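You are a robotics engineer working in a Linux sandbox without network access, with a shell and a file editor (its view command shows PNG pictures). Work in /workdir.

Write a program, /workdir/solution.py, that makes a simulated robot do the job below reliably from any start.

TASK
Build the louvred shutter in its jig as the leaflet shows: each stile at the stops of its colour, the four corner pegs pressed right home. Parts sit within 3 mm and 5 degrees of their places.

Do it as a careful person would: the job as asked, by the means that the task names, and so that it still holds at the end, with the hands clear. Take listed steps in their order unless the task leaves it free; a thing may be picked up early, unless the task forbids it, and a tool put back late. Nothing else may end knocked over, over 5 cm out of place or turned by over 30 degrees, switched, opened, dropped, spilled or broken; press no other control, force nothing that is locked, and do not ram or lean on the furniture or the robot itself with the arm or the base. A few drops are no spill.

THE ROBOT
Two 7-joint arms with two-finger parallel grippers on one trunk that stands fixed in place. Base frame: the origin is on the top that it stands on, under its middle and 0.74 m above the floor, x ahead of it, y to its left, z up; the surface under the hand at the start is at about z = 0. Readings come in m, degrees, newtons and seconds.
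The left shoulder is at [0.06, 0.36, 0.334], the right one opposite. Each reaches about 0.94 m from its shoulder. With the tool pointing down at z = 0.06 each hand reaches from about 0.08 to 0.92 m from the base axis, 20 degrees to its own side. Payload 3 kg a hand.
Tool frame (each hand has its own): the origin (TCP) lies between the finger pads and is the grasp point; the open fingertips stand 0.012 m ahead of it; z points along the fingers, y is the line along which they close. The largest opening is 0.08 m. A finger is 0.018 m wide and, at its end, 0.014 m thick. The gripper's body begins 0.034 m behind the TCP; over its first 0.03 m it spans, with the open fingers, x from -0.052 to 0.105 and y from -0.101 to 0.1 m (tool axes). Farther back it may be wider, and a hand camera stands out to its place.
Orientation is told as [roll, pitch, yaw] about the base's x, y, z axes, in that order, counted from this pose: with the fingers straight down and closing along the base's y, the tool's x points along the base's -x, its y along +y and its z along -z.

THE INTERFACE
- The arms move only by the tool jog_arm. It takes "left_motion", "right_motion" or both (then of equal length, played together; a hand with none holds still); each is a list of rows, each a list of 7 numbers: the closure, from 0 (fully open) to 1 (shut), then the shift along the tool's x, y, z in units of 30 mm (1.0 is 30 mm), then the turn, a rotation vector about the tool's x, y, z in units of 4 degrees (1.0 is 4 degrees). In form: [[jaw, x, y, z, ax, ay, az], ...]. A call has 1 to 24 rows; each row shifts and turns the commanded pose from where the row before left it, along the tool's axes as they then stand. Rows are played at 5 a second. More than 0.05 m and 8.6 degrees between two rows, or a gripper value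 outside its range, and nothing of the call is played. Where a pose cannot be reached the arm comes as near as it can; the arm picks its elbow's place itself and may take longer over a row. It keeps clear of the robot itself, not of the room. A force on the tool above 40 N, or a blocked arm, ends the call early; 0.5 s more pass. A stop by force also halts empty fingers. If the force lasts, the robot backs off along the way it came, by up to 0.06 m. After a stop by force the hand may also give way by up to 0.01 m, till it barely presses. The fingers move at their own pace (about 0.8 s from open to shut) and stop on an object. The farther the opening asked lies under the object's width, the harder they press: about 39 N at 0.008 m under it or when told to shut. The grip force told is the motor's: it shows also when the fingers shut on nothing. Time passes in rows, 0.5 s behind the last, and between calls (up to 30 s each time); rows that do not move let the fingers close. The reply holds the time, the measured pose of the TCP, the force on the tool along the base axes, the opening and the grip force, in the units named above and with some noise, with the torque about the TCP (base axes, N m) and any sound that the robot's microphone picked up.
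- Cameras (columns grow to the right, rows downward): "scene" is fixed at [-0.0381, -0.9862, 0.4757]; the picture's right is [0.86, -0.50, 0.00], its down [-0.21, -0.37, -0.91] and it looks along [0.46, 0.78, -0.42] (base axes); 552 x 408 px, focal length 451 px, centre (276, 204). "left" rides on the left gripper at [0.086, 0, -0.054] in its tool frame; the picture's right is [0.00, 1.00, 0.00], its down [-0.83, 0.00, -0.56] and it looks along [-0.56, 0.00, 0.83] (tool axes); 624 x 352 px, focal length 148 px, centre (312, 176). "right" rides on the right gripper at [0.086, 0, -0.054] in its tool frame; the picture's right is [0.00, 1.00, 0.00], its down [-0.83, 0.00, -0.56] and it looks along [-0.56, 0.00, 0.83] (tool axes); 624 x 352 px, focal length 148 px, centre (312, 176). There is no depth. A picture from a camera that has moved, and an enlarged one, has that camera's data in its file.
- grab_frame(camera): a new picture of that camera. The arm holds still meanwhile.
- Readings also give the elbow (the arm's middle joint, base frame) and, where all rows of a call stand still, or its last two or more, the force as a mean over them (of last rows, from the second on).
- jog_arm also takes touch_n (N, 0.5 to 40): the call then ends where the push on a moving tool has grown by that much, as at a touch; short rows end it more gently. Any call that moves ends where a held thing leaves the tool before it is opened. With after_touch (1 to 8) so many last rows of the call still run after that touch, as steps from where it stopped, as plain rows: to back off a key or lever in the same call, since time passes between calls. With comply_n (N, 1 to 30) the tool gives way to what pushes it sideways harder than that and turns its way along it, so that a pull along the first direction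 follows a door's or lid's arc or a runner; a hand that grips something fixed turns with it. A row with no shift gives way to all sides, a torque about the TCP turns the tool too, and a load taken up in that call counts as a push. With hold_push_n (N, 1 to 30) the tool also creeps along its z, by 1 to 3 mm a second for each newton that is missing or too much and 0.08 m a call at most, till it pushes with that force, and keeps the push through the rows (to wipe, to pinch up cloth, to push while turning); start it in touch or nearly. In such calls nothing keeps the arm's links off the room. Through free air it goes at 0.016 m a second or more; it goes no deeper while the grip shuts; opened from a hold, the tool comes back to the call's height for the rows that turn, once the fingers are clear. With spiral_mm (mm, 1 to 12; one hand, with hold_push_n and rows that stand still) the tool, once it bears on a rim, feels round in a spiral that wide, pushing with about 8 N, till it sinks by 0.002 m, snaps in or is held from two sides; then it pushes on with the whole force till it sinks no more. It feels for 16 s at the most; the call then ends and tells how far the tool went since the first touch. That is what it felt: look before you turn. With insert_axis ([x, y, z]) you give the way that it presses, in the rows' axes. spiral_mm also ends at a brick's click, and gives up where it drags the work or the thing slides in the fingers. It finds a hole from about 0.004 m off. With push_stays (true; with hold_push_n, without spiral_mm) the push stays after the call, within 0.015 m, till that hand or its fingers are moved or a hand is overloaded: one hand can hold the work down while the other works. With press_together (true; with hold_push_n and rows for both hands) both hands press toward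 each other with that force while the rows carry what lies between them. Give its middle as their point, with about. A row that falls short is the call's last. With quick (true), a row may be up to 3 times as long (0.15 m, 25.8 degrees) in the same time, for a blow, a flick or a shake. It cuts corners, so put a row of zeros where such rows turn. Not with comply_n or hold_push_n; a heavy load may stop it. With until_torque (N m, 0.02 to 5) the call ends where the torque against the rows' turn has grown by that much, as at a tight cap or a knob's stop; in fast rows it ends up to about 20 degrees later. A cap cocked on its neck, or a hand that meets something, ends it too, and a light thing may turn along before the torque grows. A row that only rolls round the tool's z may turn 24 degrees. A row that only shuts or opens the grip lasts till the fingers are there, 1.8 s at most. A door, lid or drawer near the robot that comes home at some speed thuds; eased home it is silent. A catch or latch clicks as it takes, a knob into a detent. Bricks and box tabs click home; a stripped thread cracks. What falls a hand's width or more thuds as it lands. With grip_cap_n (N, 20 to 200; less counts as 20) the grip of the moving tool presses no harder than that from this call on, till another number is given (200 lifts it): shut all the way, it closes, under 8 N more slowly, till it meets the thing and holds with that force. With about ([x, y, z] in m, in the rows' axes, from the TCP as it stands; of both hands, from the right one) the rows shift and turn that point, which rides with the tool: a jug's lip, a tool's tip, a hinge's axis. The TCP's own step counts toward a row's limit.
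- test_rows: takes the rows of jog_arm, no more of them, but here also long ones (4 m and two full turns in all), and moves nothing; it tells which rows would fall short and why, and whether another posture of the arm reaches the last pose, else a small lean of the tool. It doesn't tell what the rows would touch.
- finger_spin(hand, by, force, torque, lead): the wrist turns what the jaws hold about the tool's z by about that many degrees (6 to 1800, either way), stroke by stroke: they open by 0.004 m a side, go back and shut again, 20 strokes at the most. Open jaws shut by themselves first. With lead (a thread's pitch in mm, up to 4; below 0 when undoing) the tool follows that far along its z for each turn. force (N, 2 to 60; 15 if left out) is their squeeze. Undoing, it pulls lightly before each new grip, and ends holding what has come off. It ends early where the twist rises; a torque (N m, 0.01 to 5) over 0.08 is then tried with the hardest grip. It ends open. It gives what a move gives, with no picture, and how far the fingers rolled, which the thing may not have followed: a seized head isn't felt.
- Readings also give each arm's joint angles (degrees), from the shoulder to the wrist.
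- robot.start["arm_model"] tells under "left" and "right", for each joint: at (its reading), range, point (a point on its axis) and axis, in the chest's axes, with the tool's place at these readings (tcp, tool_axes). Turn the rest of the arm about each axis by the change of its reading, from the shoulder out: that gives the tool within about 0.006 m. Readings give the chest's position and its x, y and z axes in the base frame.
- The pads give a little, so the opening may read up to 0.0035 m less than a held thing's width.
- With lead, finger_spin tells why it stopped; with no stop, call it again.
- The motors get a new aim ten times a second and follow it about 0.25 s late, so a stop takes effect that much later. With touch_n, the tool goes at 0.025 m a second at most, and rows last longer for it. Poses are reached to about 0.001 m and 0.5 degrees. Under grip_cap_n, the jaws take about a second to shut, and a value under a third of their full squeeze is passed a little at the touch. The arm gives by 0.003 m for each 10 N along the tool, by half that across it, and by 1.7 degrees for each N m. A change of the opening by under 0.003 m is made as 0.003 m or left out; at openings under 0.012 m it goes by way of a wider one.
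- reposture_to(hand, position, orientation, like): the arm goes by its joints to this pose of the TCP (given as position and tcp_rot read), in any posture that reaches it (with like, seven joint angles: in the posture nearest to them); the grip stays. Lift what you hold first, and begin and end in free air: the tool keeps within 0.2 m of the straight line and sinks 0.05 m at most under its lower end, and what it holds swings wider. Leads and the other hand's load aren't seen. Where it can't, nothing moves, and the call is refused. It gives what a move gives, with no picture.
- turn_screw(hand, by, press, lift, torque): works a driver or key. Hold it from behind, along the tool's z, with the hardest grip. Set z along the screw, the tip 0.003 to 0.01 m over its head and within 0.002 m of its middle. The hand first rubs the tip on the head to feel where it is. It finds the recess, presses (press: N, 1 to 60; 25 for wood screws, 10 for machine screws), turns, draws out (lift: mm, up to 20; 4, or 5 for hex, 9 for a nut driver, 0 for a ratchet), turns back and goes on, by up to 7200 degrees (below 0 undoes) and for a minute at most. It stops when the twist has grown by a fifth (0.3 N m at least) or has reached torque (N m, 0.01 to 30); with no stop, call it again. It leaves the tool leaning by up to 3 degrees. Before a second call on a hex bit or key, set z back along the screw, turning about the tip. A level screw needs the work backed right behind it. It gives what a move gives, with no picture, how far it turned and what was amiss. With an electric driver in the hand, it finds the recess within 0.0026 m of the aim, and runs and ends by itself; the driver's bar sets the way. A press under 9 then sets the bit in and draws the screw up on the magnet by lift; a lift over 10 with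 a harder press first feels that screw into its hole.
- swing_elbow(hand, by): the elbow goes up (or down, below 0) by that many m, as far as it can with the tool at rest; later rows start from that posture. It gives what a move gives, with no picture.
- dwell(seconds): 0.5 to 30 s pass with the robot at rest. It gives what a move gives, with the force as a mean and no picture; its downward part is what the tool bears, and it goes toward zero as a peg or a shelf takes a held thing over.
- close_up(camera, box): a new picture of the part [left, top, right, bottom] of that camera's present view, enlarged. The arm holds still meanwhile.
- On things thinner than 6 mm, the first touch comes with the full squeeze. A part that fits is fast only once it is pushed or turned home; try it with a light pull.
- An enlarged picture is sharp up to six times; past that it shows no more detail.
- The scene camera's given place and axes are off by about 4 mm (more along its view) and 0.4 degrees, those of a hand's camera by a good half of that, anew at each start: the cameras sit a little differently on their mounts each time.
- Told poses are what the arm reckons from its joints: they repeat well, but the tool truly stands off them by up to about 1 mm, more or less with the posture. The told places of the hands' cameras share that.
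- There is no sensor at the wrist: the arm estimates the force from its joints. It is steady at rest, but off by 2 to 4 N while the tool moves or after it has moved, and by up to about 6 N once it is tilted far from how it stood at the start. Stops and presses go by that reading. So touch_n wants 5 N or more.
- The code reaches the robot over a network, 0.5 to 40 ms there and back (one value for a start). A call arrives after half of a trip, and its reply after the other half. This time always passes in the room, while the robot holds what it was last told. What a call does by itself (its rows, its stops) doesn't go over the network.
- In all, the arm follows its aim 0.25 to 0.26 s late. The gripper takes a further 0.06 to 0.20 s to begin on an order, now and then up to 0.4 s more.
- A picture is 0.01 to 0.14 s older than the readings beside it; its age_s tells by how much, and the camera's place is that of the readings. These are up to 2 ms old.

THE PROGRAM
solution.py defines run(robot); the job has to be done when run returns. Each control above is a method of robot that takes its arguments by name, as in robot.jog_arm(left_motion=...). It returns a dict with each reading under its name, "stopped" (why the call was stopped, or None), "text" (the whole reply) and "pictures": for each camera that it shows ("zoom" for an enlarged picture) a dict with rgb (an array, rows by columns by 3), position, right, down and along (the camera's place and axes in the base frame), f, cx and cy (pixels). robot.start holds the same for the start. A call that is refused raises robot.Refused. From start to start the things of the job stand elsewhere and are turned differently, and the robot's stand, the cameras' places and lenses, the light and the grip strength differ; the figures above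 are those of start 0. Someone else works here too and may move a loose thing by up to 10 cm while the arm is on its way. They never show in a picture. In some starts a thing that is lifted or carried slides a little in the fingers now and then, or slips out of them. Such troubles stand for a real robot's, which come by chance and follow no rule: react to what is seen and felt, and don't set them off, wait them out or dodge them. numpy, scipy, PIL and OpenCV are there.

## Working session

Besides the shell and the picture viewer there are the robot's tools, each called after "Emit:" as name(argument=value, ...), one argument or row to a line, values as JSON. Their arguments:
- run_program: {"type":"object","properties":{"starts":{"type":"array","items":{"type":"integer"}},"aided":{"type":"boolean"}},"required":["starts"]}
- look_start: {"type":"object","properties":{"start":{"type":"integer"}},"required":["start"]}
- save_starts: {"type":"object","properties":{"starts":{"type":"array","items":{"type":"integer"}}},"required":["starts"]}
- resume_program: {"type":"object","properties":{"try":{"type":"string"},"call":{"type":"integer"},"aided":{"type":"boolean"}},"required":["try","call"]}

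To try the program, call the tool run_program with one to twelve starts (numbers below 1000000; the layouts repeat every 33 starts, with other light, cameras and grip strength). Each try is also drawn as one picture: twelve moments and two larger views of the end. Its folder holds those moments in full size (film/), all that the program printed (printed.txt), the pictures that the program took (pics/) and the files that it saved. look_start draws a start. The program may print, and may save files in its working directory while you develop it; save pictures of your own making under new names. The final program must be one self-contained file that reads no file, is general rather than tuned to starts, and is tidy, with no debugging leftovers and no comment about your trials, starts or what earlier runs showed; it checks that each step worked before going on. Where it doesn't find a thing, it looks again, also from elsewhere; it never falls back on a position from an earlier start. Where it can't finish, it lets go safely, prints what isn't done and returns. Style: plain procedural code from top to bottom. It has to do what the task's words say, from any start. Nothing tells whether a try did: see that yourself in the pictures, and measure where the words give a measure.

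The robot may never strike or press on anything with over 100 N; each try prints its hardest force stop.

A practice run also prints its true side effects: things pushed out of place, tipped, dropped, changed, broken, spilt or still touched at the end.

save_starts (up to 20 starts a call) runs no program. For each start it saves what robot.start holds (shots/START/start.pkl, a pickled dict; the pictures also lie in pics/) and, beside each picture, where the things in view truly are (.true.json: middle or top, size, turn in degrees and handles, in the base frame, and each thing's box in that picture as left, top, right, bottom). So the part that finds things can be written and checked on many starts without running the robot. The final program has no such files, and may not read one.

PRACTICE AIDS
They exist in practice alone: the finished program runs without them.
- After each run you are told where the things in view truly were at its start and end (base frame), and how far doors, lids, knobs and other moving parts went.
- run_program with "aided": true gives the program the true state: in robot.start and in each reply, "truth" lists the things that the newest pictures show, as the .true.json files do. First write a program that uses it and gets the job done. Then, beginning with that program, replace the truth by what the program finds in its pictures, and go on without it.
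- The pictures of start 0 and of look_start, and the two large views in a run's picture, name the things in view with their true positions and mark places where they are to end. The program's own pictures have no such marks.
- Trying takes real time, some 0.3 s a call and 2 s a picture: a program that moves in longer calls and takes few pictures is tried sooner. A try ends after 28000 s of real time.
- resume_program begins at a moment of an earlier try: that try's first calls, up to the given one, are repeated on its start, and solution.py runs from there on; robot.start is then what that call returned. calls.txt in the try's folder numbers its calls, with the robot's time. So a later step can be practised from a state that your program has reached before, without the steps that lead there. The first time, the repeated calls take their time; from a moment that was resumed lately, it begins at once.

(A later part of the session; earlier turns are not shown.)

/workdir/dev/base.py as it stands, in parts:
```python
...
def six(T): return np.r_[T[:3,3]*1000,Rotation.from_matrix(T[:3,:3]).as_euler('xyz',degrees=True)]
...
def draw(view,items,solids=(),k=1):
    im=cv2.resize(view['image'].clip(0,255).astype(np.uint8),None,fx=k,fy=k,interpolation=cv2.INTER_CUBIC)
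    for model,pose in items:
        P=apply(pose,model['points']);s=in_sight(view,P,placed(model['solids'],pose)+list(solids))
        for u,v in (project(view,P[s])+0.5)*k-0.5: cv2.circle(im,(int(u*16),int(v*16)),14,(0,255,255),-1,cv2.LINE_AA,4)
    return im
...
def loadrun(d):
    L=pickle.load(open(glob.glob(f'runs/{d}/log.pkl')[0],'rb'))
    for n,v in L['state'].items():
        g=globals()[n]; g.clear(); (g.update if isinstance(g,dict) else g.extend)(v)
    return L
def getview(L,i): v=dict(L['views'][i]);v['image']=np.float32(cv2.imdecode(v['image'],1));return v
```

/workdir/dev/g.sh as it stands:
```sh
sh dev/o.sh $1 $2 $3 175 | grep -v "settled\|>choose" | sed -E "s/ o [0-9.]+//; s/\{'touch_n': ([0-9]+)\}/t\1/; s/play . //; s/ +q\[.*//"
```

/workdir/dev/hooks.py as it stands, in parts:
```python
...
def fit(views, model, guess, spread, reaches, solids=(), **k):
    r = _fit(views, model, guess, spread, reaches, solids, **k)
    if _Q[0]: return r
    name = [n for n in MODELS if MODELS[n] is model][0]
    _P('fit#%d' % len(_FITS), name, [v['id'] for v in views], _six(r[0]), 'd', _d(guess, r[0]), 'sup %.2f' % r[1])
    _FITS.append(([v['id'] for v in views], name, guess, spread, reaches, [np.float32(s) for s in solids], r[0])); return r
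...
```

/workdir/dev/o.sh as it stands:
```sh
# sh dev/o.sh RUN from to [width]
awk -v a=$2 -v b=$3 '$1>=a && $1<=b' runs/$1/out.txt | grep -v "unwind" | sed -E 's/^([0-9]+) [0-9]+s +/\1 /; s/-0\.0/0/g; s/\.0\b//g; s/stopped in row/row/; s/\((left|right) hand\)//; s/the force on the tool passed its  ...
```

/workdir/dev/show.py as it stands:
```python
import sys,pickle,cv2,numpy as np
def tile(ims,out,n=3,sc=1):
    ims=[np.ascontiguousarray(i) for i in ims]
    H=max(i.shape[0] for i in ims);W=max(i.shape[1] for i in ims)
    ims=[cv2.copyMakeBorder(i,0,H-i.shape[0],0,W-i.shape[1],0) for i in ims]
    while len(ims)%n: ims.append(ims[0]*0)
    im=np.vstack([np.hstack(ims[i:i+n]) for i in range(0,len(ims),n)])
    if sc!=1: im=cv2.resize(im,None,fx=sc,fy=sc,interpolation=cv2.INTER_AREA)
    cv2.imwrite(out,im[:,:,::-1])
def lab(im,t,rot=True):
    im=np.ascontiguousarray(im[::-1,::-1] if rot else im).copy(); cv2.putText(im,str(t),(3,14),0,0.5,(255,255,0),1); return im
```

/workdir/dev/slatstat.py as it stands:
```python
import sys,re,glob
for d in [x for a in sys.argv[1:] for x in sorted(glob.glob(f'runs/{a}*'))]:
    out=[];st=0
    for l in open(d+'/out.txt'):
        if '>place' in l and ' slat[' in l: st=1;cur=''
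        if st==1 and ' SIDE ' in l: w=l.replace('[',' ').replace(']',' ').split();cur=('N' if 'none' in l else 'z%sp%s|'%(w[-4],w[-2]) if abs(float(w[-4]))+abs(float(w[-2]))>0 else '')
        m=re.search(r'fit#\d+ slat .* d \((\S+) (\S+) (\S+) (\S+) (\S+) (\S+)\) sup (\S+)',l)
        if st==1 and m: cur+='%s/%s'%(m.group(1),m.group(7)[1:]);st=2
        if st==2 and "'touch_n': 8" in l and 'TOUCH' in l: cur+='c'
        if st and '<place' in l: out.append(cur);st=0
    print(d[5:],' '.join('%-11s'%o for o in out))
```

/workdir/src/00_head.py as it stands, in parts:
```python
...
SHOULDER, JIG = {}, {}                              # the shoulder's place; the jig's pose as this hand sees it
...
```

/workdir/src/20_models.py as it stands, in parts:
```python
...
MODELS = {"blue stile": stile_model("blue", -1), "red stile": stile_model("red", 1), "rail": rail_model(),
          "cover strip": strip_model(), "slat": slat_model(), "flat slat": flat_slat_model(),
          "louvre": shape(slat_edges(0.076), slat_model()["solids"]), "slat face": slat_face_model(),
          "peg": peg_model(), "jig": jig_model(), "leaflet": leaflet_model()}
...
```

```bash
cd /workdir; python3 dev/sum2.py 032; python3 dev/slatstat.py 032
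```

```text
== runs/032_start35
  [0]@87 pickX@91 p OK
  [2]@166 p c@197 OK
  [3]@209 p c@239 c@245 c@251 c@257 c@263 OK
  [11]@474 p c@491 OK
  [13]@525 p 40N@554 OK
  [14]@555 p 40N@585 OK
  [15]@586 p DROP@597 placeX@597 f118(458 -307 3 71 -89 -166|0.98) f119(458 -307 4 122 -90 144|0.58) p p OK
== runs/032_start40
  [11]@409 40N@418 pickX@418 p OK
  [12]@445 p c@464 OK
  [13]@475 p DROP@487 placeX@487 f98(464 -380 -1 0 -0 27|1.00) f99(464 -380 -0 0 -0 46|1.00) p DROP@511 placeX@511 f101(534 -187 4 -167 -89 68|0.98) f102(535 -186 4 90 -89 172|0.73) p p OK
== runs/032_start43
  [1]@120 p c@152 OK
  [2]@158 p c@188 c@194 c@200 c@206 c@212 c@218 c@224 OK
  [3]@249 p c@283 c@289 c@295 c@301 c@307 OK
  [12]@543 p c@563 OK
  [14]@601 p DROP@612 placeX@612 f111(441 -301 3 -114 -89 3|0.98) f112(463 -243 4 -104 -89 173|0.62) p p OK
== runs/032_start45
  [5]@251 DROP@260 pickX@260 f51(290 -248 8 0 -0 0|0.91) f52(290 -247 8 -0 0 0|0.75) p OK
  [12]@454 p c@474 OK
  [13]@485 p c@504 OK
  [14]@519 p 40N@550 OK
  [15]@551 p c@567 OK
  [16]@579 p c@596 OK
== runs/032_start46
  [3]@186 p c@206 c@214 40N@215 c@220 c@226 c@232 c@238 c@244 c@250 OK
  [12]@486 p c@506 OK
  [14]@553 p c@572 OK
  [15]@585 p 40N@613 OK
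== runs/032_start47
  [1]@123 p c@153 OK
  [4]@230 p c@248 OK
  [12]@440 p c@460 OK
  [16]@568 p c@585 OK
== runs/032_start48
  [7]@309 pickX@312 f95(290 -316 8 -0 -0 1|0.67) f96(289 -316 8 0 -0 1|0.49) p OK
  [8]@354 p c@375 c@381 OK
  [10]@421 p c@442 c@448 c@457 c@463 c@470 c@476 placeX@486 c@492 f141(296 -321 18 1 0 -179|0.80) f142(294 -321 19 -0 -0 1|0.50) p c@525 c@531 OK
  [11]@545 p c@563 OK
  [12]@574 p c@592 OK
  [13]@603 p c@623 c@629 c@635 c@641 c@647 c@652 c@658 c@664 c@672 c@678 c@684 c@690 c@696 c@702 c@708 c@716 c@722 c@728 c@734 c@740 c@746 c@752 placeX@753 c@760 f168(373 -485 29 -13 -89 14|0.85) f169(373 -486 30 105 -89 -104|0.42) p c@840 c@846 c@852 c@858 c@864 c@870 c@876 c@882 c@890 c@896 c@902 c@908 c@914 c@920 c@926 c@931 c@937 c@943 c@949 press_pegX@962 press_pegX@967 press_pegX@972 f193(429 136 60 41 -89 -129|0.82) f194(428 137 62 101 -90 171|0.75) p p OK
  [14]@1030 p c@1047 c@1053 c@1059 c@1065 c@1071 c@1077 c@1083 c@1091 c@1097 c@1103 c@1111 c@1117 c@1123 c@1131 c@1137 c@1143 c@1149 c@1155 c@1161 c@1167 placeX@1168 c@1174 f218(372 -439 5 -14 -89 17|0.65) f219(373 -439 4 -158 -88 163|0.49) choose_gripX@1190 pickX@1192 f225(|0.00) p c@1262 c@1268 c@1274 c@1280 c@1286 c@1292 c@1298 c@1306 c@1312 c@1318 c@1324 c@1330 c@1336 c@1342 c@1350 press_pegX@1359 press_pegX@1364 press_pegX@1368 f248(235 127 60 -78 -89 -10|0.62) f249(235 128 60 87 -89 -176|0.82) f258(314 -441 6 -157 -88 -20|0.80) f259(314 -443 4 -47 -89 -128|0.55) choose_gripX@1469 c@1484 f2 OK
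  [16]@1878 f312(|0.00) f312(|0.00) f312(264 -32 82 180 -15 104|0.52) f313(263 -33 85 180 -16 94|0.29) f314(|0.00) f314(|0.00) f314(264 -100 67 5 40 -29|0.34) f315(263 -109 67 13 42 -8|0.15) f316(|0.00) f316(|0.00) f316(|0.00) f316(|0.00) f316(|0.00) f316(268 148 71 180 -11 139|0.53) f317(262 153 18 -2 -7 153|0.33) FAILED
== runs/032_start49
  [1]@123 DROP@133 pickX@133 f35(370 330 -1 0 -0 1|0.93) f36(370 330 -1 0 -0 1|0.95) p OK
  [3]@220 p c@250 OK
  [10]@416 p DROP@427 placeX@427 f89(357 -261 23 90 -12 168|0.88) f90(356 -260 24 90 -12 168|0.76) p p OK
  [14]@551 p DROP@563 placeX@563 f118(260 -89 18 12 35 74|0.56) f119(261 -85 21 21 26 91|0.27) p OK
  [16]@678 f127(|0.00) f127(|0.00) f127(|0.00) f127(|0.00) f127(|0.00) f127(256 -163 28 178 -89 -178|0.65) f128(259 -163 25 81 -89 -81|0.32) f129(|0.00) f129(|0.00) f129(|0.00) f129(|0.00) f129(|0.00) f129(|0.00) FAILED
== runs/032_start50
  [0]@98 DROP@109 pickX@109 f45(371 269 -0 0 -0 1|0.90) f46(371 269 -0 -0 -0 1|0.87) p OK
  [1]@158 p c@189 OK
  [3]@233 p DROP@245 placeX@245 f67(567 -304 -0 -0 0 160|0.95) f68(567 -304 0 0 0 161|0.95) @266the right forearm leant on something, up to 31 N pickX@266 @267the right forearm leant on something, up to 5 N f70(567 -304 0 -0 0 161|0.93) f71(567 -304 0 0 0 161|0.97) choose_gripX@280 c@295 f72(581 -420 0 0 0 180|0.96) f73(581 -420 -0 0 0 180|0.96) p c@330 c@339 c@345 c@351 c@357 c@363 c@369 c@375 c@398 c@404 c@410 c@416 c@422 c@428 c@434 c@453 OK
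  [11]@630 p c@651 c@657 c@663 OK
  [12]@674 p c@694 OK
  [14]@740 p c@759 OK
  [16]@801 p c@816 OK
== runs/032_start51
  [11]@440 p c@458 OK
  [12]@469 p c@489 OK
  [13]@500 p c@521 OK
  [15]@563 p c@581 OK
== runs/032_start52
  [11]@421 p DROP@434 placeX@434 f97(417 263 0 -1 0 173|0.99) f98(417 263 0 0 0 173|0.97) pickX@458 f100(417 263 0 1 0 173|0.81) f101(417 263 0 0 0 173|0.90) choose_gripX@473 p OK
  [12]@496 choose_gripX@496 f105(347 278 0 1 0 175|0.79) f106(346 278 0 0 0 175|0.83) choose_gripX@520 c@537 f107(580 422 0 1 -0 -0|0.79) f108(580 422 0 0 -0 -0|0.85) p c@571 OK
== runs/032_start53
  [11]@405 p c@426 OK
  [15]@525 p c@543 40N@554 OK
  [16]@555 p 40N@583 OK
032_start35 -0.0/.91    0.3/.95     0.3/.98     -0.2/.97    0.0/.92     z-2.3p0.1|-0.0/.95 0.0/.89    
032_start40 0.3/.96     -0.3/.94    0.1/.67     -0.2/.89    -0.0/.97    -0.2/.83    z-5.3p-0.0|-0.1/.89
032_start43 0.4/.94     0.8/.94     -0.1/.96    -0.3/.85    z-10.3p-0.7|-0.1/.88 -0.1/.98    -0.1/.98   
032_start45 -0.3/.00    0.6/.97     0.4/.99     -0.2/.95    -0.1/.98    z-4.0p-0.2|-0.8/.98 0.1/.97    
032_start46 -0.3/.95    1.1/.94     -0.2/.97    -0.3/.98    -0.1/.90    0.4/.95     -0.1/.93   
032_start47 -0.1/.94c   -0.4/.96    -0.2/.96    -0.2/.93    -0.2/.94    -0.5/.96    -0.4/.95   
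032_start48 -0.3/.92    0.9/.82     0.1/.80     z0.8p1.0|-0.5/.82 z0.3p0.6|-1.8/.86cc z-0.2p0.5|-2.0/.96 z-0.2p0.9|-2.8/.93cccccc z0.1p0.9|-2.4/.51cc
032_start49 0.4/.96     0.4/.92     z-2.1p0.3|-0.8/.94 -0.3/.94    -0.5/.89    -0.4/.95                N-0.3/.85  
032_start50 -0.5/.95    -0.2/.94    -0.3/.91    0.0/.93     -0.6/.88    z-2.9p0.1|-1.2/.95 -0.4/.92   
032_start51 -0.1/.96    -0.2/.98    -0.2/.83    -0.4/.98    -0.2/.93    -0.6/.97    z-1.9p0.3|-0.8/.98
032_start52 -0.1/.98    -0.1/.97    0.0/.98     0.0/.93     -0.3/.94    -0.7/.93    -0.0/.95   
032_start53 0.3/.97     -0.0/.95    0.2/.83     z-2.3p-0.1|0.3/.96 0.0/.89     z-3.9p0.1|-0.6/.98 -0.4/.92   
```

```bash
cd /workdir && grep " JIG " runs/032_start48/out.txt; sh dev/g.sh 032_start48 421 445 | cut -c1-150 | grep "fit\|SIDE\|pick"; sh dev/g.sh 032_start48 603 675 | cut -c1-140 | head -64
```

```text
2017 3398s  JIG left [335.0 30.3 -0.1 0.0 0.0 0.2] [-1.0 -1.1 -8.9 -0.2 0.2 -0.2]
2017 3398s  JIG right [335.6 29.6 -0.5 -0.1 0.0 1.2] [-0.7 0.8 -0.5 -0.1 0.2 -0.6]
421 fit#124 red stile [420, 421] [237.8 26.5 11.4 0 0 -88.8] d (-0.9 -1.1 -0.1 0 0 0) sup 0.83
421 fit#125 blue stile [420, 421] [431.7 31.4 11.2 0 0 -88.9] d (-0.9 -0.2 -0.2 0 0 -0.1) sup 0.71
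421 fit#126 louvre [420, 421] [335.8 -20.9 20.4 34.9 0.1 1.5] d (0 -0.6 0.9 0 0.1 0) sup 1.00
421 >pick  right slat[286.6 -419.9 8.2 0 0 0.9] [0 0 33.5 0 22 0]
424 fit#127 slat [423, 424] [288.2 -418.3 8.2 -0.1 0.9 1.2] d (1.7 1.6 0.1 -0.1 0.9 0.3) sup 0.00
424 fit#128 slat [423, 424] [283.3 -418.7 8.2 -0.6 0.4 1.2] d (0.5 1.3 0.1 -0.6 0.4 0.3) sup 0.00
424 fit#129 slat [423, 424] [290.6 -418.5 8.2 -0.4 1 1.2] d (0.3 1.4 0.1 -0.4 1 0.3) sup 0.90
431 <pick True
434 SIDE v434 [2.9 -0.1 -0.2 0.3 0.9 0]
436 fit#130 slat [435, 436] [337.5 -76.6 64.2 20.8 0.6 2.3] d (-2.8 -0.6 -0.1 0.1 -0.2 0.6) sup 0.93
436 fit#131 red stile [435, 436] [239.3 27.8 12 0 -0.1 -88.8] d (0.6 0.2 0.5 0 0 0) sup 0.21
436 fit#132 blue stile [435, 436] [432 32.1 11.4 0 -0.1 -88.8] d (-0.6 0.5 -0.1 0 0 0) sup 0.41
603 fit#158 cover strip [602, 603] [237.7 29.6 46.9 0 0.1 -89.8] d (0.1 -0.3 0 0.1 -0.1 0) sup 1.00
603 <sits True
603 <install True
603 >install  13
603 <choose_grip <right,[0 0 61 0 0 0],[0 0 0 0 0 90]>
603 >pick  right peg[352.8 -486 4 0 0 0] [0 0 61 0 0 0]
604 19 [420 520 320 0 15 0] err (0.5 0.5 -0.3 0 0.3 0) F [2, 0.4, -2.2]
605 10 [400 -360 200 0 15 0] err (-0.8 0.5 0.4 0 0.1 0.3) F [3.2, -1.8, 0.8]   
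607 9 [352.8 -486 100 0 0 0] err (-1.3 0.1 -0.1 0 0.3 0.2) F [0.4, -0.8, -0.4]   
608 fit#159 peg [608] [353.5 -486 3.9 -0.1 -2 0] d (0.7 0.1 0 -0.1 -2 0) sup 0.88
609 7 [351.5 -485.9 85.9 0 0 0] err (-0.6 0.6 0.1 0.1 0.4 0.2) F [1.5, 0.3, -0.3] t12  
613 9 [351.5 -485.9 64.9 0 0 0] err (0 0.1 0.5 -0.2 0 -0.2) F [2, 0.5, 0] t12  
614 4 [351.5 -485.9 64.9 0 0 0] err (0 0.1 0.5 -0.2 0 -0.2) F [2, 0.4, 0]   
615 10 [351.5 -485.9 111 0 0 0] err (-0.1 -0.4 0.5 -0.2 0.1 -0.2) F [0.2, -0.6, -1.3]   
615 <pick True
615 >place  right peg[351.3 -486.4 50 0 0.1 0] [97 150 15 0 0 0] [0 0 0 0 0 90]
617 43 [429.4 181.7 136.8 -0.2 0.1 91] err (4 0 -2.1 -0.3 0 -0.3) F [1.6, -1, 0.1]
618 fit#160 peg [618] [434.2 182.8 70.8 -0.2 1.8 90.9] d (0.7 1.5 -2.4 -1.4 -0.2 0) sup 1.00
618 fit#161 cover strip [618] [432.8 31.8 46.5 0 -0.1 -88.8] d (0.2 0.1 0 0 0 0) sup 0.04
619 6 [429 178.7 124.2 0 -1.3 91] err (3.1 -0.3 -2.2 -0.2 0.1 -0.3) F [0.3, -0.3, -0.7]   
623 19 [429 178.6 81.2 0 -1.3 91] err (0.1 0.3 36.3 -0.2 0.2 0.2) F [0.7, -1, 0.1] t8 row 6 : TOUCH 
624 6 [429 180.7 116 0 -1.3 91] err (-0.4 -0.8 1.4 0.4 -0.1 -0.3) F [1.3, -1.8, 2.3]   
626 6 [427 178.6 116 0 -1.3 91] err (0.2 -0.7 1.1 0.4 -0.2 -0.4) F [2.3, -1.4, 3.4]   
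629 16 [429 178.6 81.2 0 -1.3 91] err (0.2 0.5 35.6 0.4 0 -0.3) F [0.8, -0.6, 0.8] t8 row 4 : TOUCH 
630 6 [429 180.7 115.3 0 -1.3 91] err (-0.1 -1 1.5 -0.3 0.1 0.2) F [-0.4, -1.6, 3.2]   
632 6 [427 178.6 115.3 0 -1.3 91] err (-0.4 -0.3 1.4 -0.1 -0.1 0.2) F [4, 0.6, 3.5]   
635 16 [429 178.6 81.2 0 -1.3 91] err (-0.1 0.2 35 -0.2 0.1 0.2) F [2.1, 1.5, 0.4] t8 row 4 : TOUCH 
636 6 [429 180.7 114.7 0 -1.3 91] err (0 -0.9 1.5 0 -0.3 -0.3) F [0.6, -1.1, 2.9]   
638 6 [427 178.6 114.7 0 -1.3 91] err (-0.3 -0.4 1.3 0.1 -0.5 -0.3) F [0.6, 0.2, 3.2]   
641 16 [429 178.6 81.2 0 -1.3 91] err (-0.5 -0.4 34.6 0 -0.1 -0.2) F [1, 0.5, 0.4] t8 row 4 : TOUCH 
642 6 [429 180.7 114.3 0 -1.3 91] err (0.4 -0.5 1.3 0 -0.2 0.3) F [0.8, -0.1, 3.1]   
644 6 [427 178.6 114.3 0 -1.3 91] err (0.4 -0.2 1.5 0.1 -0.3 0.3) F [2.9, 1.2, 3.3]   
647 16 [429 178.6 81.2 0 -1.3 91] err (0.5 0.3 34.4 0 -0.2 0.3) F [1.5, -0.2, 2.3] t8 row 4 : TOUCH 
648 10 [429 178.7 139.2 0 -1.3 91] err (-0.2 0.1 -0.1 0 -0.1 -0.2) F [1.4, -1.3, -1]   
649 fit#162 peg [649] [429.3 180.6 76.2 0.2 1.2 91] d (-0.1 -1.2 1 -1.1 0.3 0) sup 0.96
649 fit#163 cover strip [649] [432.7 30.6 46.3 0 -0.1 -88.8] d (0.1 -1.1 -0.2 0 0 0) sup 0.00
650 6 [428.8 178.7 123.1 -0.3 -2.4 91] err (-0.7 -0.2 -0.2 0.1 0.2 -0.2) F [0.1, -0.3, 1.2]   
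652 19 [428.8 178.6 80.1 -0.3 -2.4 91] err (0.4 0.4 35.5 0.1 0.2 -0.3) F [1.9, 0.4, 1.1] t8 row 7 : TOUCH 
653 6 [428.7 180.7 114.1 -0.3 -2.4 91] err (0.1 -1 1.4 -0.1 -0.1 0.3) F [-0.8, -0.9, 4.8]   
655 6 [426.8 178.6 114.1 -0.3 -2.4 91] err (1.1 0 1.4 0 -0.4 0.3) F [2.2, -0.6, 4.1]   
658 16 [428.8 178.6 80.1 -0.3 -2.4 91] err (-0.1 0.1 35.1 -0.1 0 0.3) F [-0.2, -0.7, 2] t8 row 4 : TOUCH 
659 6 [428.8 180.7 113.7 -0.3 -2.4 91] err (0.2 -1.7 1.5 -0.2 -0.1 -0.2) F [1.3, -0.1, 3.4]   
661 6 [426.9 178.2 113.7 -0.3 -2.4 91] err (0.7 -0.3 1.8 -0.1 -0.3 -0.2) F [1.8, -1, 3]   
664 16 [428.8 178.2 80.1 -0.3 -2.4 91] err (0.6 0 35 -0.1 -0.1 -0.2) F [0, -1.3, 1.7] t8 row 4 : TOUCH 
665 10 [428.8 178.7 138.1 -0.3 -2.4 91] err (-0.8 -0.4 -0.2 0 -0.1 0.3) F [0.8, 0.6, 0.5]   
666 fit#164 peg [666] [428.9 180.5 76.9 -0.4 0.2 91.5] d (0.1 -0.8 1.8 -0.1 -0.3 0) sup 0.96
666 fit#165 cover strip [666] [433 30.4 46.2 0 -0.1 -88.8] d (0.4 -1.3 -0.2 0 0 0) sup 0.05
667 6 [429 179.3 121.3 0 -2.6 91] err (-0.6 -0.3 0.3 0.2 -0.2 0.3) F [2, -0.7, 1.1]   
672 19 [429 179.3 78.3 0 -2.6 91] err (0.3 0.6 36.8 -0.4 -0.3 0.1) F [0.9, -1.1, 1.8] t8 row 6 : TOUCH 
673 6 [429 181.3 113.6 0 -2.6 91] err (-0.6 -1.6 1.5 0 0 -0.4) F [1.6, -1.5, 3.6]   
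675 6 [427 179.2 113.6 0 -2.6 91] err (0 -0.6 1.3 0.1 -0.2 -0.4) F [0.5, 0.2, 3.9]   
```

```bash
cd /workdir && sh dev/o.sh 032_start48 1 75 | grep -A12 ">calibrate" | grep -v "fit#\|survey" | cut -c1-170; cat > dev/t16.py <<'P'
exec(open('dev/base.py').read())
import re,sys
run=sys.argv[1];L=loadrun(run);txt=open(f'runs/{run}/out.txt').read()
R=re.findall(r'^(\d+) \S+ +>calibrate +(\w+).*?^(\d+) \S+ +<calibrate',txt,re.S|re.M)
for a,hand,b in R[1:]:
    V=[getview(L,i) for i in L['views'] if int(a)<i<=int(b)];ims=[]
    for v in V:
        p,s=fit([v],MODELS['jig'],JIG[hand],(0,)*6,(0.001,));p2,s2=fit([v],MODELS['jig'],JIG[hand],(.01,.01,.01,2,2,2),(0.004,0.002,0.001))
        print(hand,v['id'],'%.2f %.2f'%(s,s2),six(p2));ims.append(lab(draw(v,[(MODELS['jig'],JIG[hand])]),v['id']))
tile(ims,'v/a.png',3,0.8)
P
python3 dev/t16.py 032_start48
```

```text
9 >calibrate  left [335.4 29.7 -7.7 0 0 -0.1]
10 play l 8 [390.7 29.8 226.9 0 38 0] err (-0.6 -0.1 0.2 0.1 0.1 -0.2) F [4.4, 2.7, -1] o 80   
13 play l 15 [318.4 77 136.8 0 0 -70] err (-0.3 -0.4 0.1 -0.1 -0.1 0.1) F [0.9, -0.4, 1] o 80   q[ 33  -5  15 159   3  25 -24]
16 play l 17 [355.7 34.9 173.2 0 15 -165] err (0.4 -0.6 -0.4 0.1 -0.1 -0.1) F [-0.3, -1.7, -0.3] o 80   q[ 34  -4  15 152 -28  28 -92]
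19 play l 15 [335.6 -19.7 137.1 0 38 -90] err (-0.3 -0.6 0.5 -0.1 -0.2 -0.1) F [2.4, -1.1, -1.6] o 80   q[ 45  23  16 117 -24  77 -14]
22 play l 17 [285.2 29.9 136.8 0 0 0] err (-0.4 -0.3 0.4 0 0 0) F [0.9, -1.1, 0.2] o 80   q[ 40  -2  16 156   2  26  55]
24 <calibrate True
25 play l 16 [398.6 400 307.8 0 34 0] err (-0.6 -0.2 0.3 0 0.1 0.2) F [2, -0.3, -0.5] o 80   q[ 12 -13 -16 134  -5  92  -1]
--
40 >calibrate  right [335.4 29.7 -7.7 0 0 -0.1]
41 play l 9 [420 520 320 0 15 0] err (-0.5 -0.9 -0.5 -0.1 0.2 0) F [2.8, 0, 0.9] o 80   
42 play r 21 [390.6 29.6 226 0 38 0] err (0.5 0.3 -0.2 -0.1 0 0.1) F [1.2, -1.4, -0.7] o 80   q[ 25  18  17 111  20  81  34]
45 play r 15 [318.3 -16.9 136.1 0 0 70] err (0.6 0.2 0.5 -0.1 0.1 -0.1) F [1.5, -0.9, 1.7] o 80   q[ 30   2  23 151  -2  28 -16]
48 play r 17 [355.3 24.3 172.3 0 15 165] err (1.2 -0.2 0.8 0 0 -0.1) F [-0.3, 0.6, 0.6] o 80   q[ 29   4  25 142 -30  32 -86]
51 play r 15 [335.3 79.1 136.2 0 38 90] err (0.5 0.2 0.4 0.2 -0.2 0) F [0.7, -0.9, -0.5] o 80   q[ 45  32  21 105 -25  83 -12]
54 play r 17 [285.7 29.8 136.1 0 0 0] err (1 0.3 0.2 0.1 0 -0.1) F [3, 0.4, -0.2] o 80   q[ 42   5  17 147  -3  28  62]
56 <calibrate True
57 play r 18 [378.5 -380.2 306.9 0 34 0] err (0.3 0 -0.2 -0.1 -0.2 -0.1) F [-0.2, -1, 0] o 80   q[ 14 -17 -16 138  -4  92   2]
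right 43 0.76 0.76 [335.64  29.17  -0.94   0.16  -0.09   1.14]
right 44 0.79 0.77 [335.62  29.1   -0.88   0.23  -0.1    1.11]
right 46 0.39 0.89 [335.45  31.28  -0.48  -0.18   0.12   1.15]
right 47 0.73 0.89 [335.33  31.44  -0.56  -0.19  -0.06   1.18]
right 49 0.84 0.88 [335.5   30.36  -0.48  -0.34  -0.03   1.07]
right 50 0.84 0.72 [335.41  30.16  -0.56  -0.29  -0.08   0.99]
right 52 0.51 0.87 [336.88  29.74  -0.45  -0.22   0.11   1.04]
right 53 0.46 0.74 [338.59  30.    -0.44  -0.26   1.37   1.31]
right 55 0.89 0.94 [335.38  30.74  -0.13  -0.33  -0.1    1.27]
right 56 0.87 0.92 [335.4   30.41  -0.27  -0.41  -0.19   0.99]
```

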